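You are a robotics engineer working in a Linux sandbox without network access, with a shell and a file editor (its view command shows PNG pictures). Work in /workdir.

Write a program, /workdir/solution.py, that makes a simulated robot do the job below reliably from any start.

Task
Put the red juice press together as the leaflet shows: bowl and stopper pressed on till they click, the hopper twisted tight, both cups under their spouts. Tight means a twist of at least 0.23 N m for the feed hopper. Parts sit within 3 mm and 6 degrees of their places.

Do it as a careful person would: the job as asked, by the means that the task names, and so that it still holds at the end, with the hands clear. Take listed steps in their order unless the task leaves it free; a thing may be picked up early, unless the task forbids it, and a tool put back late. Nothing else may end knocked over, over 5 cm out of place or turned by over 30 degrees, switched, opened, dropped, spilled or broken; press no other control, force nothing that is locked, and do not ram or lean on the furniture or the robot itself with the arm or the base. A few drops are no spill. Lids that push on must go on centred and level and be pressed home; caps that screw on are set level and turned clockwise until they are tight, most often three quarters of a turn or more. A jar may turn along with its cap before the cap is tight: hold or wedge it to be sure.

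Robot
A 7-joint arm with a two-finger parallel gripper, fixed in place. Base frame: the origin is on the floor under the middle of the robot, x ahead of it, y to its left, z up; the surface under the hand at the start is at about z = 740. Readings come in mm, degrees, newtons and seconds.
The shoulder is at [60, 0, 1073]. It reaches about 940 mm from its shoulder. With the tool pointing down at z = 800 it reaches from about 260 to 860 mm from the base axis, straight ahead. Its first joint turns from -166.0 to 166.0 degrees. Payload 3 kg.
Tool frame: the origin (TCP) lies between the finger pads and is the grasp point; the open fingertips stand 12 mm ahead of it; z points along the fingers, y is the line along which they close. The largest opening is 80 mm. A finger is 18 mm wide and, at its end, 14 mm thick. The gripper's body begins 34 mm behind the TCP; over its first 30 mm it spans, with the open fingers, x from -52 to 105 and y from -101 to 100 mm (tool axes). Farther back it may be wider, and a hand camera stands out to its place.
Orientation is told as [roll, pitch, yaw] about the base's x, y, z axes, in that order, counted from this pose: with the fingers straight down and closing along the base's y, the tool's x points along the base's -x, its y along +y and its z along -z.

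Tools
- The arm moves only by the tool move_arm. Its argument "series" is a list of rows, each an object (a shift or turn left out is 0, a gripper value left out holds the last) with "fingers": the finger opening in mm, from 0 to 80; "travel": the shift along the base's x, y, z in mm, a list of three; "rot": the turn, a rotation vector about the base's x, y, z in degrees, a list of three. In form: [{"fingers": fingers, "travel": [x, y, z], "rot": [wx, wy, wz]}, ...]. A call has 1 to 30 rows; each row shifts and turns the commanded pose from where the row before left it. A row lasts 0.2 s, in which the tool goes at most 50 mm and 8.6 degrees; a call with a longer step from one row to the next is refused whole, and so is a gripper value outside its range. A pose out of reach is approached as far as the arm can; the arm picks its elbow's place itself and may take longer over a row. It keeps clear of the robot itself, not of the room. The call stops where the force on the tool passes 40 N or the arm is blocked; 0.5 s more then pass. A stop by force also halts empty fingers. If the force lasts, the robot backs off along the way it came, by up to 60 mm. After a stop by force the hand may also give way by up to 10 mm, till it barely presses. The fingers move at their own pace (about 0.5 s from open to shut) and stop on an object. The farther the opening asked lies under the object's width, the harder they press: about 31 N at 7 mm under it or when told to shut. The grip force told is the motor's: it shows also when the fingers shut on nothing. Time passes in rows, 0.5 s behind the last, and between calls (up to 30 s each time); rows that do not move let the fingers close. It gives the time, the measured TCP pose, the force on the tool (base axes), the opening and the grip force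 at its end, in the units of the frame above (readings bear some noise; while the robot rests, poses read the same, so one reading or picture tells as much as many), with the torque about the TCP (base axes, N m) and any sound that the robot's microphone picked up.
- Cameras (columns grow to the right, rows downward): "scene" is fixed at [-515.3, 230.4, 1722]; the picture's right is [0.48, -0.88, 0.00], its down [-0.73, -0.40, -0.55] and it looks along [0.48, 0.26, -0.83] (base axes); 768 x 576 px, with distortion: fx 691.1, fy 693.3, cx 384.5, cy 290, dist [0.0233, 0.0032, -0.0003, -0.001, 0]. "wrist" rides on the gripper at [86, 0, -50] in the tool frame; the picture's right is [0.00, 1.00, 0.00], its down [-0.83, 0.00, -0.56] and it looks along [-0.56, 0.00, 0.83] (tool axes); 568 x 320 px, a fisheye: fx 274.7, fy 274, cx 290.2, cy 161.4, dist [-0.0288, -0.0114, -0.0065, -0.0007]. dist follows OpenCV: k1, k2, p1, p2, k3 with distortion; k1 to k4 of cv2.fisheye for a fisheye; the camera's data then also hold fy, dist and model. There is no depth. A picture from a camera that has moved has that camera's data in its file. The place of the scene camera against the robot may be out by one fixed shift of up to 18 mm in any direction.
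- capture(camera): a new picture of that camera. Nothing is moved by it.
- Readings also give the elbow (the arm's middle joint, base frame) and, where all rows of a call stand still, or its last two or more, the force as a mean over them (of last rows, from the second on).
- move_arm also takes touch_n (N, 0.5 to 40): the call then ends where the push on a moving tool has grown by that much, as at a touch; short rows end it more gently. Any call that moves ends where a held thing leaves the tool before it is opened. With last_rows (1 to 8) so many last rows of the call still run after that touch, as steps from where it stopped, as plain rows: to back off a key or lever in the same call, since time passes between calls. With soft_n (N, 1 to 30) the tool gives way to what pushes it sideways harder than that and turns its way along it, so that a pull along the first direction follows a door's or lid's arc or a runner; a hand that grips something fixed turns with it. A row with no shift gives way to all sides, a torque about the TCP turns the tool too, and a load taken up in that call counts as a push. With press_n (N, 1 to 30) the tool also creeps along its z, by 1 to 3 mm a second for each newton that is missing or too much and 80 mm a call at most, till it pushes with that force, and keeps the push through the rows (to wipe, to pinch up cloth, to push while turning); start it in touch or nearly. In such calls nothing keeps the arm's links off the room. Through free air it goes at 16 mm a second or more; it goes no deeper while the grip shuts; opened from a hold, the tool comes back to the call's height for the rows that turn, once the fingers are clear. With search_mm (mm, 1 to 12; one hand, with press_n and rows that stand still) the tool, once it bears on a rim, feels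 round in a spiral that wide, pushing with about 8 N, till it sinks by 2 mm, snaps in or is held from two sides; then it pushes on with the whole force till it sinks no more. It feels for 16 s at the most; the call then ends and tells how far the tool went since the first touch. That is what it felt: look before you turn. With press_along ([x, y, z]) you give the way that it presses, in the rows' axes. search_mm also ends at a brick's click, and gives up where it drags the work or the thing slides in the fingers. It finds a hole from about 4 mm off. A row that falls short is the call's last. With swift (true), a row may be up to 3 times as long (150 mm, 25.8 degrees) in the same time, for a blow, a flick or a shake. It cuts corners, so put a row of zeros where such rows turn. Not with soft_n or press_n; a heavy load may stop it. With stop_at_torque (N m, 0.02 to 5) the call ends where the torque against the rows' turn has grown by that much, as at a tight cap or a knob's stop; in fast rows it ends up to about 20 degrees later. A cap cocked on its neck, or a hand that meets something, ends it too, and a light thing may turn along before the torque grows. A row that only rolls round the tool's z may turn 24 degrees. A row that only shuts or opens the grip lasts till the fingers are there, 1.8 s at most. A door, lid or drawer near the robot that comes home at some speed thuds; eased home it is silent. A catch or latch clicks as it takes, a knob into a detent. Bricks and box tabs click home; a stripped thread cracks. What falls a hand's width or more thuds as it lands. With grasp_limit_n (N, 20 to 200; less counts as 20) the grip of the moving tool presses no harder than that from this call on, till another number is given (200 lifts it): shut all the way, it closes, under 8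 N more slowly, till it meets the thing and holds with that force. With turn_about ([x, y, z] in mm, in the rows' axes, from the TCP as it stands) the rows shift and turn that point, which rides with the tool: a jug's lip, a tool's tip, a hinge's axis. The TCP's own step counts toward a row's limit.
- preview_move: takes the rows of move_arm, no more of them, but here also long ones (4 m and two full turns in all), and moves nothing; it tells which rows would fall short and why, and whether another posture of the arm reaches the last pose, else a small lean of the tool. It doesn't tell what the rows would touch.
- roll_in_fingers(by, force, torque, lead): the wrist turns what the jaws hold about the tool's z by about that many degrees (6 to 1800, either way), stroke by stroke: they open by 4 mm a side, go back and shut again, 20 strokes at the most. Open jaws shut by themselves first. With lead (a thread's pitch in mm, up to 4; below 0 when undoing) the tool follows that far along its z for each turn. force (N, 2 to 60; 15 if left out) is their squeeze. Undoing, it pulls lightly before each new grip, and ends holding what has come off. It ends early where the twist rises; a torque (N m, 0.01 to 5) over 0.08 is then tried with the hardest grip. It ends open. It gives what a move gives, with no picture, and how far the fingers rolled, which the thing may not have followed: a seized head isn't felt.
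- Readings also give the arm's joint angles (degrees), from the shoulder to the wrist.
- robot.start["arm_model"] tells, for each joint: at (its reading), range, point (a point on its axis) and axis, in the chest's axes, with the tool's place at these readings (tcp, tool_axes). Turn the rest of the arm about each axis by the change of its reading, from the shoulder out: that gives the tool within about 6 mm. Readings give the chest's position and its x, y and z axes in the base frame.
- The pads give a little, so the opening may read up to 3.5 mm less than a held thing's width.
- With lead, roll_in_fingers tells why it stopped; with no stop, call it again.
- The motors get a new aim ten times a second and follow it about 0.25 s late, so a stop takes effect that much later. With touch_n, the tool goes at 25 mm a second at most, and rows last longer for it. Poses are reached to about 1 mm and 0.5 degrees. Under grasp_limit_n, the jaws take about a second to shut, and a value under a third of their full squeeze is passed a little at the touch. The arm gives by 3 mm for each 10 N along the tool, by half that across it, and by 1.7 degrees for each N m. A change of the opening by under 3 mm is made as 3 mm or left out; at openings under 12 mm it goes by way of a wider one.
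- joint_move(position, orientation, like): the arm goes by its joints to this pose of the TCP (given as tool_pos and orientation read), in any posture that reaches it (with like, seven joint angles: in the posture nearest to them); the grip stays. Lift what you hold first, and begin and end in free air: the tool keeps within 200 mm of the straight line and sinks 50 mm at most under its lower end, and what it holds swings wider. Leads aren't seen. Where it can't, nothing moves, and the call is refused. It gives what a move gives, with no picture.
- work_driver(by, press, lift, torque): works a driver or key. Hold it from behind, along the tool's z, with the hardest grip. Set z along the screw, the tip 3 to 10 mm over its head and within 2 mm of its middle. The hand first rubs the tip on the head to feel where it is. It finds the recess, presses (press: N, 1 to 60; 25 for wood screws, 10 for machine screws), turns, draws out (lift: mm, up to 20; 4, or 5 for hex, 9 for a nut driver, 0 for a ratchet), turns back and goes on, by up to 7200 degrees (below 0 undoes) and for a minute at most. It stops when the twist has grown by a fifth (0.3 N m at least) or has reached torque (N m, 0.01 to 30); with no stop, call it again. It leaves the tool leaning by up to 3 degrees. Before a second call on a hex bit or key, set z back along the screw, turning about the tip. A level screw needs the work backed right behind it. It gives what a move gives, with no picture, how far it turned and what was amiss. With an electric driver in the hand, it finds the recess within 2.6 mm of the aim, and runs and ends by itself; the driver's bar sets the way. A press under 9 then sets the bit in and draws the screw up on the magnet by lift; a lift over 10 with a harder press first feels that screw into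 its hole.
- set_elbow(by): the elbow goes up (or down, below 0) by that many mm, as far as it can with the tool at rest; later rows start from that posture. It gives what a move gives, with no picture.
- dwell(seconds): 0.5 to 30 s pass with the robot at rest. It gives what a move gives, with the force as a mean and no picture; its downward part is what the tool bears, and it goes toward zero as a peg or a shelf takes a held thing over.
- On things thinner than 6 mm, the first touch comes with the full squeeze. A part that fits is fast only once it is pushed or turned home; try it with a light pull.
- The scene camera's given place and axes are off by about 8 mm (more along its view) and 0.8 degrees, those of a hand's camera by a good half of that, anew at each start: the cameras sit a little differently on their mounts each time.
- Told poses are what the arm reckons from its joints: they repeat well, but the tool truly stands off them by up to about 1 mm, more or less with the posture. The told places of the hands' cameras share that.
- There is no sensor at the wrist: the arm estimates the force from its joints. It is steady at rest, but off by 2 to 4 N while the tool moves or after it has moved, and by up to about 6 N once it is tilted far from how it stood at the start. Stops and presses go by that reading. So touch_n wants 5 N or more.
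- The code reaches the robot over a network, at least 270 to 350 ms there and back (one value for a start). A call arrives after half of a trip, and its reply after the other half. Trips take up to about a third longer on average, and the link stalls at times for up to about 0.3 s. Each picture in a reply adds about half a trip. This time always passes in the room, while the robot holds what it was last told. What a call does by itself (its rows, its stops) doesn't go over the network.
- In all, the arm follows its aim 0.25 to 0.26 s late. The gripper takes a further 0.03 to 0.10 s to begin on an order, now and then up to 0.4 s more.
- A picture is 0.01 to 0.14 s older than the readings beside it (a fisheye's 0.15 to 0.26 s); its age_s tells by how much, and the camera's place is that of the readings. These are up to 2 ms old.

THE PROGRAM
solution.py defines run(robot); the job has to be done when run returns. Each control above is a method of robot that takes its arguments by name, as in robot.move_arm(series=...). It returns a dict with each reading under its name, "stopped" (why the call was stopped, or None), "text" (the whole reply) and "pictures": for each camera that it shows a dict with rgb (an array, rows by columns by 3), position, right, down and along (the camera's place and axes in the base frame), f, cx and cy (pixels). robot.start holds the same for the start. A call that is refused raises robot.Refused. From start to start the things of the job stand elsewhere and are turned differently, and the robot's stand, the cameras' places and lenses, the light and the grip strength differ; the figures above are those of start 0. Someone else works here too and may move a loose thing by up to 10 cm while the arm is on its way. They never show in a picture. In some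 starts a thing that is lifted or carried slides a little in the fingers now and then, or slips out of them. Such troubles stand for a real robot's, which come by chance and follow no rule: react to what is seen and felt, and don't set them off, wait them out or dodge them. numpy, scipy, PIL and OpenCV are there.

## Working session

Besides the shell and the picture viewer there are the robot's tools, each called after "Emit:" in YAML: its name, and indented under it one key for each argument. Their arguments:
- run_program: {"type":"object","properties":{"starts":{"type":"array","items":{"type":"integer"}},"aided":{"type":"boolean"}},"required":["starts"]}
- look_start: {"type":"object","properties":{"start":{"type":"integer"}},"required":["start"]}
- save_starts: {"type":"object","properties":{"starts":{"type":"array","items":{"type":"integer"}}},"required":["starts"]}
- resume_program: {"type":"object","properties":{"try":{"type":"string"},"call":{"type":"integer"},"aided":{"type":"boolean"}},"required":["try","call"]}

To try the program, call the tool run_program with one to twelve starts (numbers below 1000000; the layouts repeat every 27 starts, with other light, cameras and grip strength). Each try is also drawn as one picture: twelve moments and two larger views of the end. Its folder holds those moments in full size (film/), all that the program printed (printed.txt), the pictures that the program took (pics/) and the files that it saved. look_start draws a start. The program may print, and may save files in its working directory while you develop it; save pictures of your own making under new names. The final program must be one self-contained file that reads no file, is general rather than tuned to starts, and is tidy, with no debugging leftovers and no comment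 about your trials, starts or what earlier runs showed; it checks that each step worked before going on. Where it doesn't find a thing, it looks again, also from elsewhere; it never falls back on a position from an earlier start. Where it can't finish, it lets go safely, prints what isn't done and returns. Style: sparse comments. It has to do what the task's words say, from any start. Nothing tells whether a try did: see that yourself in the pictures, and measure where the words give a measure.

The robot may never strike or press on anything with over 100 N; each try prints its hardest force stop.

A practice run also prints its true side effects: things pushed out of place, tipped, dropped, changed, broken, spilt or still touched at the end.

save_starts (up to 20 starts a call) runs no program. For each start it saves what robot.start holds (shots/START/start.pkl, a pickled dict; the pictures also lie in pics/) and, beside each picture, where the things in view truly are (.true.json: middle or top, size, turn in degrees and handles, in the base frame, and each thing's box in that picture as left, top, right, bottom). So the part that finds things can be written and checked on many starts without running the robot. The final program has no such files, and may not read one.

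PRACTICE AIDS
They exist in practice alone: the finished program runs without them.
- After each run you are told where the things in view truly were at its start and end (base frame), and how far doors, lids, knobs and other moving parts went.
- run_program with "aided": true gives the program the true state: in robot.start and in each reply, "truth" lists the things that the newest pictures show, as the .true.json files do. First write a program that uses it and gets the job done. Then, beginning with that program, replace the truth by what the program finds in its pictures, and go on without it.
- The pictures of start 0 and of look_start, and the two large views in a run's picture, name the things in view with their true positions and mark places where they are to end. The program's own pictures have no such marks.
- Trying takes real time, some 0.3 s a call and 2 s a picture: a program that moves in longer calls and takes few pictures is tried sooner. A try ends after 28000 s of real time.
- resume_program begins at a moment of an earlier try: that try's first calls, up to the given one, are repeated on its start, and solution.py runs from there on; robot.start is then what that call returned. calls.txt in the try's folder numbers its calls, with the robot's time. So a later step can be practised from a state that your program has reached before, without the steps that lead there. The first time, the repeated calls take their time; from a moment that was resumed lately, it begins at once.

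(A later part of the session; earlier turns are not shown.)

```bash
cd /workdir; sed -n 1,330p src/8_*.py
```

```text
# ---------------------------------------------------------------- the job

class Job:
    def __init__(self, robot):
        self.robot, self.arm, self.mount, self.cast = robot, Arm(robot), np.zeros(6), np.zeros(3)
        self.bench = Bench(self.arm.kinematics)
        self.held, self.grip, self.in_hand, self.as_seen = None, None, None, None
        self.twists, self.squint = 0, 0.0

    # ------------------------------------------------------------ moving

    def body(self):
        """The hand and what it holds, as points in tool axes."""
        hand = hand_skin(round(self.arm.reply['opening']))
        return np.vstack([hand, np.float32(carry(self.in_hand, self.held.shape.skin))]) if self.held else hand

    def routes(self, goal):
        """Ways over everything, the lowest first: straight up, then round the shoulder to above the goal."""
        start, body, rises = self.arm.aim, self.body(), (0, 25, 55, 90, 130, 180, 240, 310)

        def is_clear(poses):
            points = carry(np.float32(poses), body)
            return (points[..., 2].min() > 850 and self.bench.clearance(points, self.held, 25).min() > 20
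                    and self.bench.arm_room(self.arm.kinematics.solve(np.array(poses))[0], self.held).min() > 25)

        ups, downs = ([shifted(T, UP * rise) for rise in rises if is_clear([shifted(T, UP * rise)])] for T in (start, goal))
        for up, down in sorted(product(ups, downs), key=lambda ends: ends[0][2, 3] + ends[1][2, 3]):
            if is_clear(self.arm.arc(up, down, 4)):
                yield [up, *self.arm.arc(up, down)]

    def way_to(self, goal, beyond=()):
        if not self.arm.is_at(self.arm.aim, 2):
            self.arm.sync(self.arm.tool)
        return next((way for way in islice(self.routes(goal), 3) if self.arm.can_follow([*way, goal, *beyond])), None)

    def follow(self, way, goal):
        arm, speed = self.arm, 25 if self.held else 40
        stopped = not arm.is_at(way[0], 2) and arm.move(way[0], speed=speed) or arm.move(*way[1:], speed=speed)
        if stopped or not arm.is_at(way[-1], 15):
            raise Trouble('the arm was stopped on its way')
        arm.raise_elbow()
        arm.sync(arm.tool)
        if way[-1][2, 3] - goal[2, 3] > 1 or not arm.is_at(goal, 3):
            if arm.move(goal, speed=10, touch_n=8):
                raise Trouble('something is in the way')
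            arm.sync(arm.tool)
        if not arm.is_at(goal, 4):
            raise Trouble('the arm fell short')

    def travel(self, goal, beyond=()):
        """Goes to a pose in free air, in a posture from which the poses beyond are in reach."""
        way = self.way_to(goal, beyond)
        if way is None:
            self.change_posture(goal)
            way = self.way_to(goal, beyond)
        if way is None:
            raise Trouble('the arm finds no way there')
        self.follow(way, goal)

    def best_tool(self, tools, opening, subject):
        costs = self.bench.judge(np.array(tools), hand_skin(opening), subject, rise=40)
        if not np.isfinite(costs).any():
            raise Trouble('the hand has no room')
        return tools[costs.argmin()]

    def change_posture(self, goal):
        arm = self.arm

        def high(T):
            place = arm.kinematics.shoulder + polar(np.clip(arm.distance(T[:3, 3]), 430, 600), arm.bearing(T[:3, 3]))
            return pose([*place[:2], 1130], T[:3, :3])

        arm.move(shifted(arm.aim, UP * np.clip(1090 - arm.aim[2, 3], 0, 300)))
        arm.move(high(arm.aim))
        if not arm.change_posture(high(goal), arm.kinematics.solve(high(goal)[None])[0][0]):
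            arm.change_posture(high(goal))

    # ------------------------------------------------------------ looking

    def picture(self):
        view = View(self.arm.capture('wrist'), self.mount, self.arm.tool, self.arm.reply['opening'])
        view.colour -= self.cast
        return view

    def look_at(self, point, count, distance, subject=None):
        tools = self.bench.viewpoints(point, count, distance, self.body(), subject, 0.6 if self.held else 0.0)
        views = []
        for tool in tools if self.arm.reply['joint angles'][6] > -45 else tools[::-1]:
            way = self.way_to(tool)
            if way is None:
                continue
            self.follow(way, tool)
            views.append(self.picture())
            if self.held:
                views[-1].mask(carry(views[-1].tool @ self.in_hand, self.held.shape.skin))
        if len(views) < min(2, len(tools)):
            for tool in tools[:2]:
                self.travel(tool)
                views.append(self.picture())
        return views

    def search_motor(self, views, near, reach):
        poses = [pose([*near[:2], TABLE], rz(yaw)) for yaw in range(0, 360, 10)]
        _, T = best_match(MOTOR, poses, grid(reach, 8), views, 4)
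        return fit(MOTOR, T, views, [10, 10, 2, 0, 0, 6], (16, 8))

    def find_motor(self):
        arm, bench = self.arm, self.bench
        for swerve in (0, 35, -70, 35):
            if swerve:
                self.travel(turned(arm.aim, swerve, arm.kinematics.shoulder))
            for spot in red_spots(arm.capture('scene'), 795)[:2]:
                bearing = arm.bearing(spot)
                bench.fence([spot + polar(260, bearing + side) for side in (-100, 100)])
                views = self.look_at(spot, 3, 330)
                T, quality = self.search_motor(views, spot, 130)
                debug('motor', T, quality, match(MOTOR, T, views))
                if quality > 0.3:
                    bench.motor.pose = T
                    return views
        raise Trouble('the motor was not found')

    def find_leaflet(self, views):
        place = self.bench.motor.pose[:3, 3]
        bearing = self.arm.bearing(place)
        poses = [pose(tile + place + polar(250, bearing), rz(bearing + yaw)) for tile in grid(400, 180) for yaw in range(-150, -29, 6)]
        score, T = best_match(LEAFLET, poses, grid(90, 12), views, 5)
        debug('leaflet', T, score)
        if score > 0.06:
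            self.bench.leaflet.pose = fit(LEAFLET, T, views, [15, 15, 1, 0, 0, 5], (16, 8))[0]

    def sweep(self):
        """Pictures of the table to either side of the motor."""
        place = self.bench.motor.pose[:3, 3]
        bearing = self.arm.bearing(place)
        return [view for side in (-98, 98) for view in self.look_at(place + polar(300, bearing + side, 40), 3, 360)]

    def calibrate(self):
        """Finds the motor, the leaflet and how the camera sits on its mount; gives pictures of the whole table."""
        bench = self.bench
        for _ in range(3):
            self.mount[:] = 0
            views = self.find_motor()
            place = bench.motor.pose[:3, 3]
            bearing = self.arm.bearing(place)
            bench.fence([place + polar(radius, bearing + side) for radius, side in ((300, -100), (170, -30), (170, 30), (300, 100))])
            views += self.sweep()
            self.find_leaflet(views)
            views += self.look_at(place + UP * 55, 5, 240)
            bench.motor.pose, _ = fit(MOTOR, bench.motor.pose, views, [8, 8, 1.2, 0, 0, 4, 4, 4, 5, 0.6, 0.6, 0.6], (12, 8, 5, 3, 3))
            debug('calibrated', bench.motor.pose, self.mount)
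            # The first and the last picture disagree if the motor was moved in between.
            if min(fit(MOTOR, bench.motor.pose, [view], [0] * 6, (3,))[1] for view in (views[0], views[-1])) > 0.33:
                break
        return views

    def survey(self):
        bench, views = self.bench, self.calibrate()
        place, self.cast = bench.motor.pose[:3, 3], colour_cast(bench.motor.pose, views)
        for view in views:
            view.colour -= self.cast
            view.mask_fingers()
        for any_way_up, least in ((False, 0.12), (True, 0.08)):
            for part in sorted(bench.parts, key=lambda part: part.shape in (PULP_CUP, PUSHER, CAGE)):
                if part.pose is None:
                    score, T = bench.detect(part, views, place, 720, any_way_up)
                    if score > least:
                        part.pose, part.home = T, carry(T, part.shape.middle)
                    debug('survey', part, T, score)
        homes = [part.home for part in bench.parts if part.home is not None]
        bench.fence(homes + [place + polar(110, angle) for angle in range(0, 360, 45)])

    def locate(self, part):
        """Finds a part exactly, on the table or on the press; gives the pictures that show it."""
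        bench, ruled_out = self.bench, []
        if bench.is_on_press(part):
            views = self.examine(part)
            if part.pose is not None:
                return views
        for _ in range(4):
            if part.pose is None:
                self.search(part, ruled_out)
            expected = part.middle
            views = self.look_at(expected, 3, 150 if part.shape is STOPPER else 210, part)
            score, T = bench.detect(part, views, expected, 135)
            debug('locate', part, T, score)
            part.pose = T if score > part.least_score else None
            if part.pose is None:
                ruled_out.append(expected)
                part.misses += 1
                part.lost_at = None if len(ruled_out) > 1 else expected
            elif apart(part.middle, expected) < 30:
                self.check_neighbours(part, views)
                return views
        raise Trouble('it was not found')

    def examine(self, part):
        """Looks for the part on the press, and whether it is properly in its seat."""
        bench = self.bench
        views = self.check_motor(3, part)
        score, T = bench.detect_on_press(part, views)
        part.seated = score > 0.03 and bench.is_seated(part, T) and (part.is_fast or not part.clicks)
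        part.pose = bench.seat(part) if part.seated else T if score > 0.03 else None
        part.lost_at = bench.seat(part)[:3, 3]
        debug('verify', part, T, score, part.seated)
        return views

    def search(self, part, ruled_out):
        bench = self.bench
        for centre, reach in [(part.lost_at, 260)] * (part.lost_at is not None) + [(bench.motor.middle, 760)]:
            if reach < 300:
                views = self.look_at(np.r_[centre[:2], 770], 4, 330)
            else:
                views = self.sweep() + self.look_at(centre, 4, 330)
            score, part.pose = bench.detect(part, views, centre, reach, ruled_out=ruled_out)
            debug('search', part, part.pose, score)
            if score > 0.7 * part.least_score:
                return
        part.pose, part.misses = None, part.misses + 1
        raise Trouble('it was not found')

    def check_neighbours(self, part, views):
        for other in self.bench.parts:
            if other is part or other.seated or other.pose is None or apart(other.middle, part.middle) > 300:
                continue
            score = match(other.shape, other.pose, views)
            if score < 0.15:
                better, T = self.bench.detect(other, views, other.middle, 125, False)
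                if better > max(0.12, 1.5 * score):
                    other.pose = T
                    debug('neighbour', other, T, better, score)

    def check_motor(self, count=3, subject=None):
        """Looks at the press and follows it if it has moved."""
        bench = self.bench
        for _ in range(3):
            point = bench.motor.pose[:3, 3] + UP * 80
            views = self.look_at((point + subject.middle) / 2 if subject else point, count, 240, subject)
            T, quality = fit(MOTOR, bench.motor.pose, views, [2, 2, 0.3, 0, 0, 1], (6, 3, 3))
            debug('check motor', T, quality)
            if quality > 0.35:
                bench.shift_motor(T)
                return views
            T, quality = self.search_motor(views, bench.motor.pose[:3, 3], 130)
            if quality > 0.3:
                bench.shift_motor(T)
        raise Trouble('the motor is not where it was')

    def inspect(self):
        """Measures how the part has slid or swung in the fingers since it was last seen there."""
        view, part = self.picture(), self.held
        tool = view.tool
        self.arm.sync(tool)
        expected, hinge = tool @ self.as_seen, (carry(tool, UP * self.grip.ahead), rz(heading(tool[:3, 1]) - 90))
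        T, quality = fit(part.shape, expected, [view], [0.3, 0.15, 0.2, 0.1, 3 if part.shape is AUGER else 0.2, 0.3], (3, 3), *hinge)
        swings = 0.5 if part.shape is STOPPER else 4
        fits = [fit(part.shape, shifted(expected, -UP * drop), [view], [play, 0.3, 4, 0.5, swings, 1], (24, 10, 4, 3), *hinge)
                for drop, play in ((0, 0.3), (12, 3))]
        slid, better = max(fits, key=lambda found: found[1])
        seen = inverse(tool) @ (slid if better > max(0.25, 1.2 * quality + 0.02) else T)
        self.in_hand, self.as_seen = seen @ inverse(self.as_seen) @ self.in_hand, seen
        debug('inspect', part, tool @ self.in_hand, quality, better, (slid - expected)[:3, 3])
        view.mask(carry(tool @ seen, part.shape.skin))
        return view

    # ------------------------------------------------------------ handling

    def pick(self, part, grip, grasp, views):
        arm = self.arm
        arm.fingers(grip.loose)
        self.travel(backed(part.pose @ grasp, 45), [part.pose @ grasp])
        view = self.picture()
        debug('aim', (view.tool - arm.aim)[:3, 3], (arm.tool - arm.aim)[:3, 3])
        arm.sync(view.tool)
        T, quality = fit(part.shape, part.pose, [view], [3, 3, 0.5, 0, 0, 0], (8, 3))
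        debug('before grasp', part, T, quality, match(part.shape, T, [view]), T[:3, 3] - part.pose[:3, 3])
        if quality < 0.25 or apart(T[:3, 3], part.pose[:3, 3]) > 4:
            raise Trouble('it has moved')
        part.pose, _ = self.bench.refine(part, part.pose, views + [view], (3,))
        debug('grasp', part, part.pose)
        tool = part.pose @ grasp
        arm.move(backed(tool, 38), speed=5)
        blocked = arm.touch(tool[:3, 3], 5) and not arm.is_at(tool, 2.5)
        if not blocked:
            arm.fingers(grip.tight)
        debug('gripped', arm.reply['opening'], arm.force)
        if blocked or abs(arm.reply['opening'] - grip.width) > 3.5:
            arm.fingers(grip.loose)
            arm.move(backed(arm.aim, 45), speed=15)
            raise Trouble('the grasp did not take')
        self.held, self.grip, self.in_hand, arm.held_width = part, grip, inverse(grasp), arm.reply['opening']
        part.seated, part.misses = False, 0
        view = self.picture()
        T, quality = fit(part.shape, view.tool @ self.in_hand, [view], [1, 0.5, 1, 0, 0, 0], (6, 3), frame=tool[:3, :3])
        self.as_seen = inverse(view.tool) @ T
        if part.shape is HOPPER:
            self.twists, self.squint = 0, np.clip(carry(self.as_seen, UP * grip.height)[1], -0.5, 0.5)
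        debug('as seen', part, T, quality, (self.as_seen - self.in_hand)[:3, 3])
        if arm.move(shifted(arm.aim, UP * 25), speed=8):
            raise Trouble('it is caught')
        if arm.reply['opening'] > arm.held_width + 0.6:
            self.lower(part.pose)
            self.let_go()
            raise Trouble('it slides in the fingers')

    def let_go(self):
        arm, part = self.arm, self.held
        part.pose, self.held, arm.held_width = arm.tool @ self.in_hand, None, None
        arm.fingers(self.grip.loose)
        arm.sync(arm.tool)
        arm.move(backed(arm.aim, 45), speed=12)

    def height_over(self, goal):
        return (self.arm.tool @ self.in_hand)[2, 3] - goal[2, 3]

    def bring(self, goal, height):
        """Holds the part that high over the goal; gives the picture taken there."""
        self.travel(shifted(goal, UP * height) @ inverse(self.in_hand), [goal @ inverse(self.in_hand)])
        return self.inspect()

    def square_up(self, goal, height):
        tool = goal @ inverse(self.in_hand)
        if not np.isfinite(self.bench.judge_places(self.held, self.grip, shifted(tool, UP * 4)[None], 0)[0]):
            raise Trouble('it has slid too far in the fingers')
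        self.arm.move(shifted(tool, UP * height), speed=10)

    def lower(self, goal, force=6, least=-12):
        """Lowers the part till it touches, or to the least height; tells how high it is then over the goal."""
```

```bash
cd /workdir; sed -n 331,620p src/8_*.py
```

```text
        place = self.arm.aim[:3, 3] - UP * ((self.arm.aim @ self.in_hand - goal)[2, 3] - least)
        self.arm.touch(place, 1 if self.held.clicks else 3, force)
        debug('lowered', self.height_over(goal), self.arm.force, bool(self.arm.reply['stopped']))
        return self.height_over(goal)

    def set_down(self, goal):
        self.bring(goal, 30)
        self.square_up(goal, 25)
        self.lower(goal)
        self.let_go()

    def feel_in(self, goal):
        """Lowers the part to its seat; where it meets a rim, it is lifted and tried a little to the side."""
        arm, part, middle = self.arm, self.held, self.arm.aim
        # The hopper is let go just above its thread, which would otherwise jerk the bowl out of its catch.
        least = 5.8 if part.shape is HOPPER else -12
        allowed = {BOWL: 4.5, CAGE: 9, AUGER: 19, HOPPER: 7, PUSHER: 8, STOPPER: 4}.get(part.shape, 2.8)
        allowed += 1.2 * (part.seat[2, 3] > 100 and not self.bowl_is_fast)
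        height = self.lower(goal, 6, least)
        if height > allowed and arm.reply['stopped']:
            height = self.lower(goal, 10, least)
        for radius, angle in product((1.3, 2.6), (0, 180, 60, 240, 120, 300)):
            if height <= allowed or height < part.rim - 3 or (part.shape is STOPPER and arm.popped):
                break
            up = shifted(arm.aim, UP * 5)
            arm.move(up, pose([*(middle[:3, 3] + polar(radius, angle))[:2], up[2, 3]], middle[:3, :3]), speed=5)
            height = self.lower(goal, 9 if part.shape is STOPPER else 6, least)
        return height <= allowed

    def turn_onto_shaft(self, goal):
        arm = self.arm
        sense = 1 if arm.reply['joint angles'][6] > -45 else -1
        for angle in (24, 24, 24, -12, 12, -24, -24):
            height = self.height_over(goal)
            if height > 1.8:
                arm.twist(angle * sense * (1 if height > 10 else -0.4), (arm.aim @ self.in_hand)[:3, 3], 8, 0.3)
        arm.ease_off()
        debug('auger', self.height_over(goal))
        return self.height_over(goal) < 2.8

    def insert(self, part, goal):
        """Brings the part in the hand to its seat, presses it till it clicks if it has a catch, and lets go of it."""
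        arm, bench = self.arm, self.bench
        offset = inverse(bench.motor.pose) @ goal
        for _ in range(2):
            view = self.bring(goal, part.entry + 25)
            T, quality = fit(MOTOR, bench.motor.pose, [view], [2, 2, 0.3, 0, 0, 1], (6, 3))
            debug('motor', T, quality, T[:3, 3] - bench.motor.pose[:3, 3])
            if quality < 0.25 or apart(T[:3, 3], bench.motor.pose[:3, 3]) > 3:
                self.check_motor()
                goal = bench.motor.pose @ offset
                self.bring(goal, part.entry + 25)
            self.square_up(goal, part.entry + 15)
            snaps = arm.snaps
            arm.popped &= part.shape is not BOWL
            if self.feel_in(goal) and (part.shape is not AUGER or self.turn_onto_shaft(goal)):
                if part.clicks and arm.snaps == snaps and not arm.popped:
                    arm.press_home()
                debug('inserted', part, arm.tool @ self.in_hand, self.height_over(goal))
                self.let_go()
                if part.clicks:
                    part.is_fast = arm.snaps > snaps
                return
            arm.move(shifted(arm.aim, UP * (part.entry + 15 - self.height_over(goal))), speed=8)
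            if part.shape is STOPPER and arm.popped:
                break
        raise Trouble('it does not go in')

    # ------------------------------------------------------------ making things fast

    @property
    def bowl_is_fast(self):
        return self.bench.bowl.is_fast and not self.arm.popped

    def centre_fingers(self):
        """Shifts the open fingers till the hopper's tube is midway between them."""
        for _ in range(3):
            view = self.picture()
            T, _ = fit(HOPPER, self.bench.hopper.pose, [view], [1, 1, 1, 0, 0, 0], (4, 3))
            off = carry(inverse(view.tool) @ T, UP * 50)[1] - self.squint
            debug('centre', off, _)
            if abs(off) < 0.4:
                break
            self.arm.move(shifted(self.arm.aim, view.tool[:3, 1] * np.clip(0.8 * off, -1.5, 1.5)))

    @contextmanager
    def holding_hopper(self, angle):
        """Grips the hopper's tube so that it can be turned by that angle; gives its axis."""
        arm, hopper = self.arm, self.bench.hopper
        axis = hopper.pose[:3, 3]
        yaws = arm.bearing(axis) + 40 - angle / 2 + np.array([0] if abs(angle) > 100 else [0, -40, 40])
        tool = self.best_tool([pose(axis + UP * 55, tool_axes(yaw, lean)) for yaw in yaws for lean in range(-45, 46, 9)], 80, hopper)
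        arm.fingers(80)
        self.travel(backed(tool, 50), [turned(tool, share * angle, axis) for share in (0, 0.5, 1)])
        view = self.picture()
        arm.sync(view.tool)
        T, quality = fit(HOPPER, hopper.pose, [view], [1, 1, 2, 0, 0, 0], (6, 3))
        debug('hopper', hopper, T, quality, between(tool[:3, 2], -UP))
        if quality < 0.3 or apart(T[:2, 3], axis[:2]) > 3:
            hopper.seated = False
            raise Trouble('the hopper is not on the bowl')
        tool = shifted(tool, (T[:3, 3] - axis) * [0.6, 0.6, 0])
        arm.move(backed(tool, 45))
        if arm.touch(tool[:3, 3], 5):
            arm.move(backed(tool, 50), speed=12)
            raise Trouble('the fingers do not go round the hopper')
        # A slight push from the side pops the bowl's catch, so the palm holds it down while the fingers shut.
        self.centre_fingers()
        axis = arm.aim[:3, 3]
        if arm.touch(axis - UP * 20, 2):
            arm.bear_down(18)
        for opening in (57, 54, 51, 48, 0):
            arm.fingers(opening)
        debug('gripped', arm.reply['opening'], arm.force, arm.reply['torque'], arm.tool[:3, 3] - hopper.pose[:3, 3])
        try:
            yield axis
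        finally:
            arm.ease_off()
            arm.fingers(80)
            arm.move(backed(arm.aim, 65), speed=12)

    def measure_bowl(self):
        """The angle by which the bowl's spouts stand off from the cups; the stopper's seat follows that."""
        views, seat = self.check_motor(4), self.bench.seat(self.bench.bowl)
        _, T = best_match(BOWL, [seat @ pose(axes=rz(yaw)) for yaw in range(-180, 180, 4)], np.zeros((1, 3)), views, 2)
        T, _ = fit(BOWL, fit_turn(BOWL, T, views)[0], views, [0.5, 0.5, 1, 0, 0, 4], (3,))
        debug('bowl', self.bench.bowl, T)
        skew = wrap(heading(T[:3, 0]) - heading(seat[:3, 0]))
        self.bench.stopper.seat[:2, 3] = rz(skew)[:2, :2] @ SOCKET
        return skew

    def secure_bowl(self):
        """Closes the bowl's catch anew: a lift by the hopper's thread cocks it, and it takes as the thread lets go."""
        arm, bench = self.arm, self.bench
        if bench.pusher.seated:
            self.put_aside(bench.pusher, self.examine(bench.pusher))
        angle, back = np.clip(-self.measure_bowl(), -60, 60), 110 if self.twists else 50
        bench.bowl.is_fast = bench.hopper.is_fast = False
        with self.holding_hopper(angle + back) as axis:
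            if not self.twists:
                arm.twist(-40, axis, 5, 0.5)
            arm.pull_up(4)
            arm.move(*[turned(arm.aim, share * angle, axis) for share in np.linspace(0, 1, int(abs(angle) / 4) + 2)[1:]])
            arm.touch(arm.aim[:3, 3] + arm.pushing() * 25, 1, 9)
            arm.popped, snaps = False, arm.snaps
            arm.bear_down(27)
            arm.twist(back, axis, 29, 2, 2)
        # Where no snap came, the thread may not be as was thought, so the other way is tried next.
        self.twists = int(arm.snaps == snaps and not self.twists)
        bench.bowl.is_fast = arm.snaps > snaps and abs(self.measure_bowl()) < 4

    def creep_tight(self, axis, torque):
        """Turns the hopper slowly onto its stop, which is only believed when it is met twice."""
        arm, stopped_at = self.arm, None
        for _ in range(7):
            if not arm.popped and arm.twist(-12, axis, 10, torque, 0.4):
                if stopped_at is not None and arm.is_at(stopped_at, 3):
                    return True
                stopped_at = arm.tool
        return False

    def tighten(self):
        with self.holding_hopper(-160) as axis:
            if self.bowl_is_fast:
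                self.twists += 1
                if self.twists == 1:
                    self.arm.twist(-78, axis, 10, 0.5)
                self.bench.hopper.is_fast = self.creep_tight(axis, max(0.36 - 0.02 * self.twists, 0.28))

    # ------------------------------------------------------------ the steps

    def draw_motor_near(self):
        """Drags the motor by its shaft till all its seats are in reach."""
        arm, bench, motor = self.arm, self.bench, self.bench.motor
        place = motor.pose[:3, 3]
        shifts = (polar(-length, arm.bearing(place) + side) for length in range(40, 161, 20) for side in (0, -25, 25))
        shift = next((by for by in shifts if bench.clearance(carry(motor.pose, MOTOR.skin)[None] + by, motor)[0] > 10
                      and bench.seats_in_reach(shifted(motor.pose, by - 20 * unit(by)))), None)
        if shift is None:
            raise Trouble('there is no room to draw it nearer')
        tool = self.best_tool([pose(place + UP * 116, tool_axes(arm.bearing(place), lean)) for lean in (0, 10, 20)], 35, motor)
        arm.fingers(35)
        self.travel(backed(tool, 40), [tool, shifted(tool, shift)])
        if not arm.touch(tool[:3, 3], 5):
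            arm.fingers(0)
            if arm.reply['opening'] > 8:
                arm.move(shifted(tool, shift), speed=2)
                bench.shift_motor(shifted(motor.pose, (arm.tool - tool)[:3, 3] * [1, 1, 0]))
            arm.fingers(35)
        arm.move(backed(arm.aim, 50), speed=12)
        motor.pose, _ = self.search_motor(self.look_at(motor.middle, 3, 260), motor.pose[:3, 3], 24)
        self.check_motor(4)

    def take(self, part, plan, views):
        grip, grasp, goal = plan
        debug('plan', grip.height, grip.radius, between(grasp[:3, 2], -UP), part.pose @ grasp, goal @ grasp)
        part.failed_grasps.append(part.pose @ grasp)
        self.pick(part, grip, grasp, views)
        part.failed_grasps.pop()
        return goal

    def put_aside(self, part, views):
        plan = self.bench.plan_aside(part)
        if plan is None:
            raise Trouble('the hand cannot take it where it is')
        self.set_down(self.take(part, plan, views))

    def fit_part(self, part):
        """A part that cannot go straight to its seat is put down in a better way first."""
        if part.shape is STOPPER and not self.bench.is_on_press(part):
            self.measure_bowl()
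        views = self.locate(part)
        if part.seated:
            return
        plan = self.bench.plan(part, self.bench.seat_goals(part), part.entry + 40, 35)
        if plan is None:
            return self.put_aside(part, views)
        self.insert(part, self.take(part, plan, views))
        self.examine(part)

    def empty_hand(self):
        arm, bench, part = self.arm, self.bench, self.held
        if arm.held_width is None:
            place = (arm.tool @ self.in_hand)[:3, 3]
            part.pose = bench.seat(part) if apart(place[:2], bench.seat(part)[:2, 3]) < 70 else None
            part.lost_at, self.held = place, None
            arm.fingers(self.grip.loose)
            arm.note(self.robot.dwell(seconds=2))
            return
        for tilt in (0, *part.rests):
            goals = np.array([goal for goal, _ in bench.rest_goals(part, tilt)]).reshape(-1, 4, 4) @ part.spin_for(inverse(self.in_hand))
            costs = bench.judge_places(part, self.grip, goals @ inverse(self.in_hand), 60)
            if np.isfinite(costs).any():
                self.set_down(goals[costs.argmin()])
                self.check_motor()
                return
        raise Trouble('there is no place to put it down')

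    def is_done(self, part):
        return part.seated and (self.bowl_is_fast if part.shape is BOWL else part.is_fast)

    def next_step(self):
        """What to do next, and to which part. A catch that opens under the inner parts is closed again by way of the hopper."""
        bench = self.bench
        if self.held:
            return self.held, self.empty_hand
        if bench.hopper.seated and not self.bowl_is_fast:
            return bench.bowl, self.secure_bowl
        if not any(part.seated for part in bench.parts) and not bench.seats_in_reach(bench.motor.pose):
            return bench.motor, self.draw_motor_near
        for part in bench.parts:
            if not part.seated:
                return part, lambda: self.fit_part(part)
            if part is bench.hopper and not part.is_fast:
                return part, self.tighten
        return None, None

    def assemble(self):
        self.survey()
        tries = Counter()
        while True:
            part, step = self.next_step()
            if part is None or tries[part] > (20 if self.held else 16):
                return
            tries[part] += 1
            try:
                step()
            except (Trouble, self.robot.Refused) as trouble:
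                print(f'{part.name}: {trouble}')

    def withdraw(self):
        """Leaves the hand empty and clear of everything."""
        arm = self.arm
        arm.held_width = None
        if self.held:
            self.lower(pose(UP * TABLE), least=0)
            self.let_go()
        arm.move(shifted(arm.aim, UP * max(1160 - arm.aim[2, 3], 0)), speed=15)


def run(robot):
    job = Job(robot)
    for stage in (job.assemble, job.withdraw):
        try:
            stage()
        except (Trouble, robot.Refused) as trouble:
            print(trouble)
    left = [part.name for part in job.bench.parts if not job.is_done(part)]
    print('Not done: ' + ', '.join(left) if left else 'The juice press is assembled.')
```

```bash
cd /workdir; cat dev/again.py dev/cuponly.py dev/d.sh dev/build.sh dev/final.sh; ls runs/086_start335 runs/086_start335/pics runs/087_start335; sh dev/d.sh runs/086_start335 80
```

```text
# usage: again.py START  -> dev build that can be resumed on that start with a fresh survey
import pickle, subprocess, sys, numpy as np
st=pickle.load(open(f'/workdir/shots/{sys.argv[1]}/start.pkl','rb'))
def plain(a): return {k:plain(v) for k,v in a.items()} if isinstance(a,dict) else np.asarray(a).tolist()
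keep={k:plain(st[k]) for k in ('arm_model','chest axes','chest position')}
src=subprocess.check_output('cd /workdir; cat src/*.py dev/harness.py',shell=True,text=True)
src+='\n_st='+repr(keep)+'\n_K=Kinematics\ndef Kinematics(start): return _K(_st)\n'
if len(sys.argv)>2: src+=open(sys.argv[2]).read()
open('/workdir/solution.py','w').write(src)
_ns=Job.next_step
def _ns2(self):
    return (None,None) if self.bench.parts[0].seated else _ns(self)
Job.next_step=_ns2
_sv=Job.survey
def _sv2(self):
    self.arm.note(self.robot.move_arm(series=[{'fingers':80}]*3)); self.arm.aim=self.arm.tool
    self.arm.move(shifted(self.arm.aim,UP*max(1050-self.arm.aim[2,3],0)))
    _sv(self)
Job.survey=_sv2
grep -v -E "short:|neighbour|survey|motor|aim |leaflet|calibrated|on press|ELBOW|as seen|] grasp" $1/debug.txt | sed -E 's/ +/ /g; s/\[ /[/g; s/ p[0-9]+ [0-9]+s c[0-9]+//' | cut -c1-150 | head -${2:-50}
cd /workdir; cat src/*.py dev/harness.py $1 > solution.py; python -m pyflakes solution.py 2>/dev/null; python -c "import ast;ast.parse(open('solution.py').read())"
cd /workdir; cat src/*.py | grep -vE '^\s*debug\(' > solution.py; python dev/lint.py; python -c "import ast;ast.parse(open('solution.py').read())"; grep -n debug solution.py; wc solution.py
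runs/086_start335:
calls.txt
debug.txt
film
film.png
log2.pkl
pics
printed.txt
solution.py
trace.txt

runs/086_start335/pics:
188_scene.json
188_scene.png
191_wrist.json
191_wrist.png
194_wrist.json
194_wrist.png
197_wrist.json
197_wrist.png
201_wrist.json
201_wrist.png
204_wrist.json
204_wrist.png
207_wrist.json
207_wrist.png
210_wrist.json
210_wrist.png
213_wrist.json
213_wrist.png
216_wrist.json
216_wrist.png
220_wrist.json
220_wrist.png
223_wrist.json
223_wrist.png
226_wrist.json
226_wrist.png
230_wrist.json
230_wrist.png
233_wrist.json
233_wrist.png
237_wrist.json
237_wrist.png
240_wrist.json
240_wrist.png
244_wrist.json
244_wrist.png
250_wrist.json
250_wrist.png
258_wrist.json
258_wrist.png
262_wrist.json
262_wrist.png
265_wrist.json
265_wrist.png
270_wrist.json
270_wrist.png
279_wrist.json
279_wrist.png
282_wrist.json
282_wrist.png
285_wrist.json
285_wrist.png
291_wrist.json
291_wrist.png
299_wrist.json
299_wrist.png
302_wrist.json
302_wrist.png
305_wrist.json
305_wrist.png
311_wrist.json
311_wrist.png
319_wrist.json
319_wrist.png
322_wrist.json
322_wrist.png
326_wrist.json
326_wrist.png
331_wrist.json
331_wrist.png
336_wrist.json
336_wrist.png
343_wrist.json
343_wrist.png
351_wrist.json
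351_wrist.png
354_wrist.json
354_wrist.png
358_wrist.json
358_wrist.png
361_wrist.json
361_wrist.png
364_wrist.json
364_wrist.png
367_wrist.json
367_wrist.png
373_wrist.json
373_wrist.png
378_wrist.json
378_wrist.png
384_wrist.json
384_wrist.png
393_wrist.json
393_wrist.png
396_wrist.json
396_wrist.png
399_wrist.json
399_wrist.png
404_wrist.json
404_wrist.png
410_wrist.json
410_wrist.png
416_wrist.json
416_wrist.png
424_wrist.json
424_wrist.png
427_wrist.json
427_wrist.png
431_wrist.json
431_wrist.png

runs/087_start335:
calls.txt
debug.txt
film
film.png
log2.pkl
pics
printed.txt
solution.py
trace.txt
 [55] locate juice cup <[56.3 579.8 765.1] [-74.2 45.3 -2. ] err[-0.3 0.1 0.1] tilt 87/88> 0.21
 [55] plan 49 0.00 90.00 <[82.7 621. 767.8] [-123.1 -5.5 -14.3]> <[77.8 673. 775.9] [-0. 0. 2.]>
 [60] before grasp juice cup <[56.7 579.2 765.1] [-74.2 45.3 -2. ] err[0.1 -0.5 0. ] tilt 87/88> 0.47 0.21 [0.42 -0.59 -0.01]
 [62] gripped 75.80 [-1.8 -0.3 -1.2]
juice cup: the grasp did not take
 [74] locate juice cup <[56.5 579.7 765.1] [-74.3 45. -1.7] err[-0.3 0.1 0.1] tilt 87/88> 0.22
 [74] plan 49 0.00 90.00 <[82.7 621.1 767.8] [57.3 -5.4 -14.3]> <[79.6 666.5 776.1] [-150. -1. 1.7]>
 [79] before grasp juice cup <[56.8 579.7 764.7] [-74.3 45. -1.7] err[-0. 0.1 -0.4] tilt 87/88> 0.35 0.19 [0.25 -0.01 -0.45]
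 [81] gripped 75.80 [-0.4 -1.4 -1.1]
juice cup: the grasp did not take
 [93] locate juice cup <[56.6 579.6 765.1] [-74.4 45.3 -1.9] err[-0. -0.1 -0. ] tilt 87/88> 0.22
 [93] plan 49 0.00 90.00 <[83. 620.9 767.6] [-122.9 -5.6 -14.2]> <[77.8 673. 775.9] [-0. 0. 2.]>
 [98] before grasp juice cup <[56.6 579.4 765.2] [-74.4 45.3 -1.9] err[-0. -0.3 0. ] tilt 87/88> 0.49 0.22 [-0.02 -0.23 0.05]
 [100] gripped 75.80 [-0.1 -1.6 -0.8]
juice cup: the grasp did not take
 [112] locate juice cup <[56.4 579.6 765. ] [-74.4 45.2 -1.9] err[-0.3 -0.1 -0.1] tilt 87/88> 0.22
 [112] plan 49 0.00 90.00 <[82.7 620.8 767.6] [57.1 -5.6 -14.2]> <[79.6 666.5 776.1] [-150. -1. 1.7]>
 [117] before grasp juice cup <[56.9 579.7 764.7] [-74.4 45.2 -1.9] err[0.2 0.1 -0.4] tilt 87/88> 0.34 0.18 [0.53 0.19 -0.29]
 [119] gripped 75.80 [-0.9 -0.9 -0.7]
juice cup: the grasp did not take
 [131] locate juice cup <[56.6 579.7 764.9] [-74.3 45.1 -1.9] err[-0.1 0. -0.2] tilt 87/88> 0.22
 [131] plan 10 0.00 90.00 <[62. 588.1 765.4] [-122. 10.6 11. ]> <[116.8 673. 774.5] [-0. 0. 2.]>
 [136] before grasp juice cup <[57.1 579.1 764.9] [-74.3 45.1 -1.9] err[0.4 -0.5 -0.1] tilt 87/88> 0.45 0.28 [0.45 -0.55 0.01]
 [140] gripped 51.90 [-1.1 0.3 -0.5]
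 [147] inspect juice cup <[126.9 673.7 803.4] [-78.5 -60.5 81.5] err[-0. -0.4 -0.4] tilt 88/88> 0.41 0.45 [-0.03 0.13 0.51]
 [149] lowered -1.07 [-2.8 -0.4 -1.3] True
 [161] locate juice cup <[130.7 642.5 764.7] [18.2 -85.3 3. ] err[-0.2 -0.2 -0.5] tilt 87/88> 0.22
 [170] locate juice cup <[130.7 642.3 764.6] [18.2 -85.4 3. ] err[-0.3 -0.3 -0.7] tilt 87/88> 0.24
 [170] plan 64 0.00 45.00 <[68.6 627. 767.6] [-166.1 10.2 -41.1]> <[265.8 393. 812. ] [-120. -39. 22.5]>
 [175] before grasp juice cup <[130.4 641.8 764. ] [18.2 -85.4 3. ] err[-0.5 -0.9 -1.3] tilt 87/88> 0.51 0.33 [-0.25 -0.54 -0.56]
 [179] gripped 56.20 [-1.9 -0.2 -3.8]
 [186] inspect juice cup <[266.3 394.1 776.8] [-0.2 -0.2 50.1] err[0.1 -0.9 -1.2] tilt 0/0> 0.30 0.30 [0.19 0.32 -0.12]
 [188] lowered -7.98 [-0.1 0.8 0.8] True
 [200] locate juice cup <[266.1 394.2 739.8] [-0. 0. 0.] err[0.1 0.2 -0.2] tilt 0/0> 0.27
 [200] plan 57 0.00 5.00 <[266.1 394.2 796.8] [-153.9 -2.2 4.5]> <[232.2 496.5 809. ] [115.4 4.5 2.1]>
 [205] before grasp juice cup <[266.5 394.2 740. ] [-0. 0. 0.] err[0.5 0.2 0. ] tilt 0/0> 0.60 0.19 [0.47 -0.05 0.25]
 [209] gripped 56.50 [-1.3 -1. -1.1]
 [216] inspect juice cup <[232.2 496.1 783.4] [0.1 -0. -91. ] err[0.1 0. -0.6] tilt 0/0> 0.48 0.50 [-0.03 0.1 0.21]
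 [218] lowered -0.00 [-1.3 -0.4 -0.7] True
 [218] inserted juice cup <[231.8 496.8 751.9] [-0.2 0.2 -90.6] err[-0. -0.2 -0.1] tilt 0/0> -0.00
 [230] verify juice cup <[231.7 496.6 751.4] [0. 0. 40.4] err[-0.2 -0.4 -0.6] tilt 0/0> 0.21 True
Not done: pulp cup, bowl, wiper cage, strainer, auger, hopper, pusher, stopper
```

```bash
cd /workdir; cat dev/harness.py; cat runs/083_start335/printed.txt; cat runs/083_start343/printed.txt
```

```text
# ================= development harness (not part of the final program)
import pickle as _pk, time as _tm
_TN={'juice cup':'juice cup','pulp cup':'pulp cup','bowl':'juicing bowl','wiper cage':'wiper cage','strainer':'strainer basket','auger':'auger','hopper':'feed hopper','pusher':'pusher','stopper':'spout stopper','motor':'juicer motor'}
_S={'truth':{},'log':[],'job':None,'t0':_tm.process_time(),'n':0,'events':[]}
_F=open('debug.txt','w'); _T=open('trace.txt','w'); _print=print
def print(*a): _print(*a); _print(*a,file=_F,flush=True)
def _dbg(*a): _print(*a,file=_F,flush=True)
def _fmt(a,part):
    if isinstance(a,Part): return a.name
    if isinstance(a,np.ndarray) and a.shape==(4,4):
        s=f'<{a[:3,3].round(1)} {turn_of(a[:3,:3]).round(1) if a[2,2]>0 else np.r_[yaw_and_swing(a[:3,:3])[0],yaw_and_swing(a[:3,:3])[1][:2]].round(1)}'
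        t=_S['truth'].get(_TN[part.name]) if part is not None and part.name in _TN else None
        if t and a[2,3]>500:
            off={'motor':[0,-27,64],'bowl':[0,-11,41]}.get(part.name,part.shape.middle)
            s+=f" err{(carry(a,np.array(off,float))-t['centre']).round(1)} tilt {between(a[:3,2],UP):.0f}/{t['tilt']}"+(f" yaw {wrap(heading(a[:3,0])-t['yaw']):.1f}" if part.name in('motor','bowl') else '')
        return s+'>'
    if isinstance(a,np.ndarray): return str(a.round(2))
    if isinstance(a,(float,np.floating)): return f'{a:.2f}'
    return str(a)
def debug(*args):
    job=_S['job']; part=next((a for a in args if isinstance(a,Part)),job.bench.motor if args[0] in('motor','calibrated','check motor') else None)
    _S['events'].append((len(_S['log']),[a.name if isinstance(a,Part) else a.copy() if isinstance(a,np.ndarray) else a for a in args],None if job.in_hand is None else job.in_hand.copy(),[(t.pose,t.home,t.seated) for t in (job.bench.motor,job.bench.leaflet,*job.bench.parts)],job.bench.area))
    _dbg(f"  [{_S['n']} p{len(_S['log'])} {job.arm.reply['time']:.0f}s c{_tm.process_time()-_S['t0']:.0f}]",*[_fmt(a,part) for a in args])
def _watch(r):
    job=_S['job']
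    if job is None or not job.held or 'tool_pos' not in r or not r.get('truth'): _S['rel']=None if job is None or not job.held else _S.get('rel'); return
    t=next((t for t in r['truth'] if t['name']==_TN[job.held.name]),None)
    if t is None: return
    R=Rotation.from_euler('xyz',r['orientation'],degrees=True).as_matrix()@FINGERS_DOWN; rel=(np.array(t['centre'])-r['tool_pos'])@R
    if _S.get('rel') is not None and apart(rel,_S['rel'])>2.5: _dbg('    SLIDE',job.held.name,_S['n'],(rel-_S['rel']).round(1),'tilt',t['tilt'],'z',t['centre'][2]); _S['rel']=rel
    if _S.get('rel') is None: _S['rel']=rel
class _Spy:
    def __init__(s,robot): s._r=robot; s.start=robot.start; s.Refused=robot.Refused
    def __getattr__(s,name):
        f=getattr(s._r,name)
        def call(**kw):
            _S['n']+=1; r=f(**kw)
            if isinstance(r,dict):
                for t in r.get('truth',[]) or []: _S['truth'][t['name']]=t
                _watch(r)
                if 'tool_pos' in r:
                    tr={t['name']:t for t in r.get('truth',[]) or []}
                    _print(_S['n'],name,{k:v for k,v in kw.items() if k!='series'},np.round(np.sum([w.get('travel',[0,0,0]) for w in kw['series']],0),1) if 'series' in kw else '',f"t{r['time']:.1f}",r['tool_pos'],r['orientation'],'F',r['ft_force'],r['torque'],'o',r['opening'],'J',np.round(r['joint angles']).astype(int).tolist(),*[f"{k[-6:]} {tr[k]['centre']} {tr[k]['yaw']}/{tr[k]['tilt']}" for k in ('juice cup','juicing bowl','feed hopper','spout stopper') if k in tr],r.get('heard') or '',file=_T,flush=True)
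                if name=='capture':
                    a=_S['job'].arm; c=r['pictures'][kw['camera']]
                    _S['log'].append((kw['camera'],dict(c,rgb=cv2.imencode('.png',c['rgb'])[1]),r.get('truth',[]),a.tool,a.reply['opening']))
                if 'joint angles' in r and _S['job'] is not None:
                    j=np.array(r['joint angles']); K=_S['job'].arm.kinematics; room=_S['job'].bench.arm_room(j[None],_S['job'].held)[0]
                    if room<5 or j[5]<3: _dbg('    POSTURE',j,'room',round(float(room)),_S['n'])
                if r.get('heard'): _dbg('    HEARD',r['heard'],_S['n'])
                if r.get('stopped') and 'as much as' not in r['stopped']: _dbg('    STOP',r['stopped'][:90],_S['n'])
                if name=="set_elbow": _dbg("    ELBOW",r["joint angles"],_S["n"])
                if name=="joint_move": _dbg('    joint_move',r['joint angles'])
                if name=='preview_move' and 'would fall short' in r: _dbg('    short:',str(r['would fall short'])[:150])
            return r
        return call
_run,_init=run,Job.__init__
def _init2(self,robot): _init(self,robot); _S['job']=self
Job.__init__=_init2
def run(robot):
    np.set_printoptions(suppress=True,linewidth=200)
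    try: _run(_Spy(robot))
    finally: _pk.dump((_S['log'],_S['events'],_S['job'].mount,{k:v for k,v in robot.start.items() if k!='pictures'}),open('log2.pkl','wb'))
juice cup: it slipped out of the fingers
juice cup: the grasp did not take
juice cup: the grasp did not take
juice cup: the grasp did not take
juice cup: the grasp did not take
juice cup: the grasp did not take
juice cup: the grasp did not take
juice cup: it slipped out of the fingers
juice cup: it was not found
juice cup: it was not found
juice cup: it was not found
juice cup: the hand cannot take it where it is
Not done: juice cup, pulp cup, bowl, wiper cage, strainer, auger, hopper, pusher, stopper
juice cup: it slipped out of the fingers
juice cup: the hand cannot take it where it is
juice cup: the hand cannot take it where it is
juice cup: the hand cannot take it where it is
juice cup: the hand cannot take it where it is
juice cup: the hand cannot take it where it is
juice cup: the hand cannot take it where it is
juice cup: the hand cannot take it where it is
juice cup: the hand cannot take it where it is
juice cup: the hand cannot take it where it is
juice cup: the hand cannot take it where it is
juice cup: the hand cannot take it where it is
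juice cup: the hand cannot take it where it is
juice cup: the hand cannot take it where it is
juice cup: the hand cannot take it where it is
juice cup: the hand cannot take it where it is
Not done: juice cup, pulp cup, bowl, wiper cage, strainer, auger, hopper, pusher, stopper
```

```bash
cd /workdir; sed -n 55,64p runs/086_start335/trace.txt | cut -c1-330; echo; sh dev/d.sh runs/087_start335 60; cat runs/087_start335/calls.txt | head -3
```

```text
115 move_arm {} [-3.5 47.4  9.2] t454.7 [72.2, 625.6, 900.7] [-14.9, -2.8, 57.4] F [0.5, -1.9, -1.5] [0.1, -0.19, 0.17] o 75.8 J [105, 29, -15, 104, -8, 54, 40] ce cup [76.0, 610.0, 767.0] 147.0/88 g bowl [69.0, 850.0, 789.0] -55.0/0 hopper [595.0, 353.0, 785.0] 162.0/0 topper [-16.0, 731.0, 759.0] 94.0/0 
116 move_arm {'touch_n': 8} [ -0.3  -0.2 -89.9] t459.1 [71.8, 625.2, 810.5] [-14.8, -2.8, 57.6] F [-1.7, -1.1, -1.7] [0.04, -0.46, 0.1] o 75.8 J [105, 38, -14, 104, -7, 45, 41] ce cup [76.0, 610.0, 767.0] 147.0/88 g bowl [69.0, 850.0, 789.0] -55.0/0 hopper [595.0, 353.0, 785.0] 162.0/0 topper [-16.0, 731.0, 759.0] 94.0/0 
118 move_arm {} [ 1.7 -0.8 -6.4] t460.9 [73.2, 624.5, 804.1] [-15.2, -3.4, 57.6] F [-1.6, 0.1, -1.4] [-0.1, -0.39, 0.11] o 75.8 J [105, 39, -15, 105, -7, 44, 42] ce cup [76.0, 610.0, 767.0] 147.0/88 g bowl [69.0, 850.0, 789.0] -55.0/0 hopper [595.0, 353.0, 785.0] 162.0/0 topper [-16.0, 731.0, 759.0] 94.0/0 
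119 move_arm {'touch_n': 6} [  9.4  -3.5 -36.6] t463.4 [82.0, 622.2, 773.4] [-15.1, -3.4, 57.6] F [-0.9, -0.9, -0.7] [-0.04, -0.31, 0.06] o 75.8 J [104, 42, -14, 104, -7, 40, 41] ce cup [76.0, 610.0, 767.0] 147.0/88 g bowl [69.0, 850.0, 789.0] -55.0/0 hopper [595.0, 353.0, 785.0] 162.0/0 topper [-16.0, 731.0, 759.0] 94.0/0 
120 move_arm {} [0 0 0] t464.4 [81.8, 622.3, 773.5] [-15.1, -3.4, 57.6] F [-0.8, -0.5, -1.3] [-0.04, -0.35, 0.04] o 75.8 J [104, 42, -14, 104, -7, 40, 42] ce cup [76.0, 610.0, 767.0] 147.0/88 g bowl [69.0, 850.0, 789.0] -55.0/0 hopper [595.0, 353.0, 785.0] 162.0/0 topper [-16.0, 731.0, 759.0] 94.0/0 
121 move_arm {} [-11.2   4.1  43.4] t465.8 [70.0, 625.8, 816.8] [-15.1, -3.4, 57.6] F [-2.7, -0.6, -2.2] [-0.06, -0.51, 0.01] o 75.8 J [105, 38, -14, 105, -8, 45, 42] ce cup [76.0, 610.0, 767.0] 147.0/88 g bowl [69.0, 850.0, 789.0] -55.0/0 hopper [595.0, 353.0, 785.0] 162.0/0 topper [-16.0, 731.0, 759.0] 94.0/0 
123 move_arm {} [ 0.  0. 90.] t468.6 [70.6, 625.9, 907.1] [-15.1, -3.4, 57.7] F [-1.6, 0.2, -2.4] [-0.04, -0.41, 0.05] o 75.8 J [105, 28, -14, 105, -9, 54, 41] ce cup [76.0, 610.0, 767.0] 147.0/88 g bowl [69.0, 850.0, 789.0] -55.0/0 hopper [595.0, 353.0, 785.0] 162.0/0 topper [-16.0, 731.0, 759.0] 94.0/0 
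124 move_arm {} [  5.  -47.6 -15.7] t470.5 [74.9, 578.2, 891.1] [-0.1, -0.4, 88.5] F [-1.2, 0.5, -1.6] [0.0, -0.2, 0.1] o 75.8 J [94, 20, -5, 122, 3, 39, -2] ce cup [76.0, 610.0, 767.0] 147.0/88 g bowl [69.0, 850.0, 789.0] -55.0/0 hopper [595.0, 353.0, 785.0] 162.0/0 topper [-16.0, 731.0, 759.0] 94.0/0 
127 move_arm {} [32.9 30.9 -0. ] t474.6 [108.1, 609.6, 891.2] [-0.4, -0.2, 178.6] F [-2.2, -0.5, -2.9] [-0.04, -0.48, -0.05] o 75.8 J [77, 24, 9, 114, -5, 42, -90] ce cup [76.0, 610.0, 767.0] 147.0/88 g bowl [69.0, 850.0, 789.0] -55.0/0 hopper [595.0, 353.0, 785.0] 162.0/0 topper [-16.0, 731.0, 759.0] 94.0/0 
130 move_arm {} [-31.2  32.4  -0.1] t478.6 [76.8, 642.1, 891.7] [0.0, 0.0, -91.4] F [-2.5, -0.6, -1.4] [0.03, -0.45, -0.05] o 75.8 J [66, 31, 25, 106, -17, 47, -169] ce cup [76.0, 610.0, 767.0] 147.0/88 g bowl [69.0, 850.0, 789.0] -55.0/0 hopper [595.0, 353.0, 785.0] 162.0/0 topper [-16.0, 731.0, 759.0] 94.0/0 

 [55] locate juice cup <[56.6 569.3 764.6] [-68.7 53. 3.4] err[-0.5 0.5 -0.4] tilt 87/88> 0.23
 [55] plan 36 0.00 90.00 <[77.5 598.5 766.6] [-125.6 2.6 -1.9]> <[90.8 673.1 775.4] [-0. -0. 2.]>
 [60] before grasp juice cup <[57. 568.6 764.9] [-68.7 53. 3.4] err[-0.1 -0.1 -0.1] tilt 87/88> 0.51 0.23 [0.33 -0.68 0.33]
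 [64] gripped 53.90 [-0.8 0.2 -0.1]
 [72] inspect juice cup <[126.5 672.4 803.2] [-95.3 -44.5 99. ] err[0.5 -0.6 -0.5] tilt 88/88> 0.54 0.57 [-0.06 0.24 0.45]
 [74] lowered -0.21 [-0.7 -0.2 -0.6] True
 [86] locate juice cup <[131.1 665. 763.6] [1.6 -78.5 1.3] err[-0.2 -0.2 -0.2] tilt 79/79> 0.26
 [86] plan 57 0.00 35.00 <[75.2 663.1 774.9] [-178.1 1.5 -43.5]> <[232.2 496.6 808.9] [130.4 26.6 22.7]>
 [91] before grasp juice cup <[130.8 665.4 763.1] [1.6 -78.5 1.3] err[-0.4 0.2 -0.8] tilt 79/79> 0.42 0.27 [-0.22 0.37 -0.56]
 [95] gripped 55.60 [-3.1 0.4 -3.7]
 [102] inspect juice cup <[231.9 495.9 783.6] [-0.3 -0.1 -50. ] err[-0.1 0.1 -0.4] tilt 0/1> 0.35 0.40 [0.93 -0.8 0.19]
 [104] lowered 0.66 [0.1 1.3 -0.1] True
 [104] inserted juice cup <[232. 497.3 752.5] [0.1 -0.1 -50. ] err[-0.1 0.3 0.5] tilt 0/1> 0.66
 [116] verify juice cup <[233. 496.7 751.3] [-0.2 0.1 40.4] err[0. -0.2 -0.7] tilt 0/0> 0.21 True
Not done: pulp cup, bowl, wiper cage, strainer, auger, hopper, pusher, stopper
1 0.2 s capture
2 0.8 s preview_move
3 5.2 s move_arm
```

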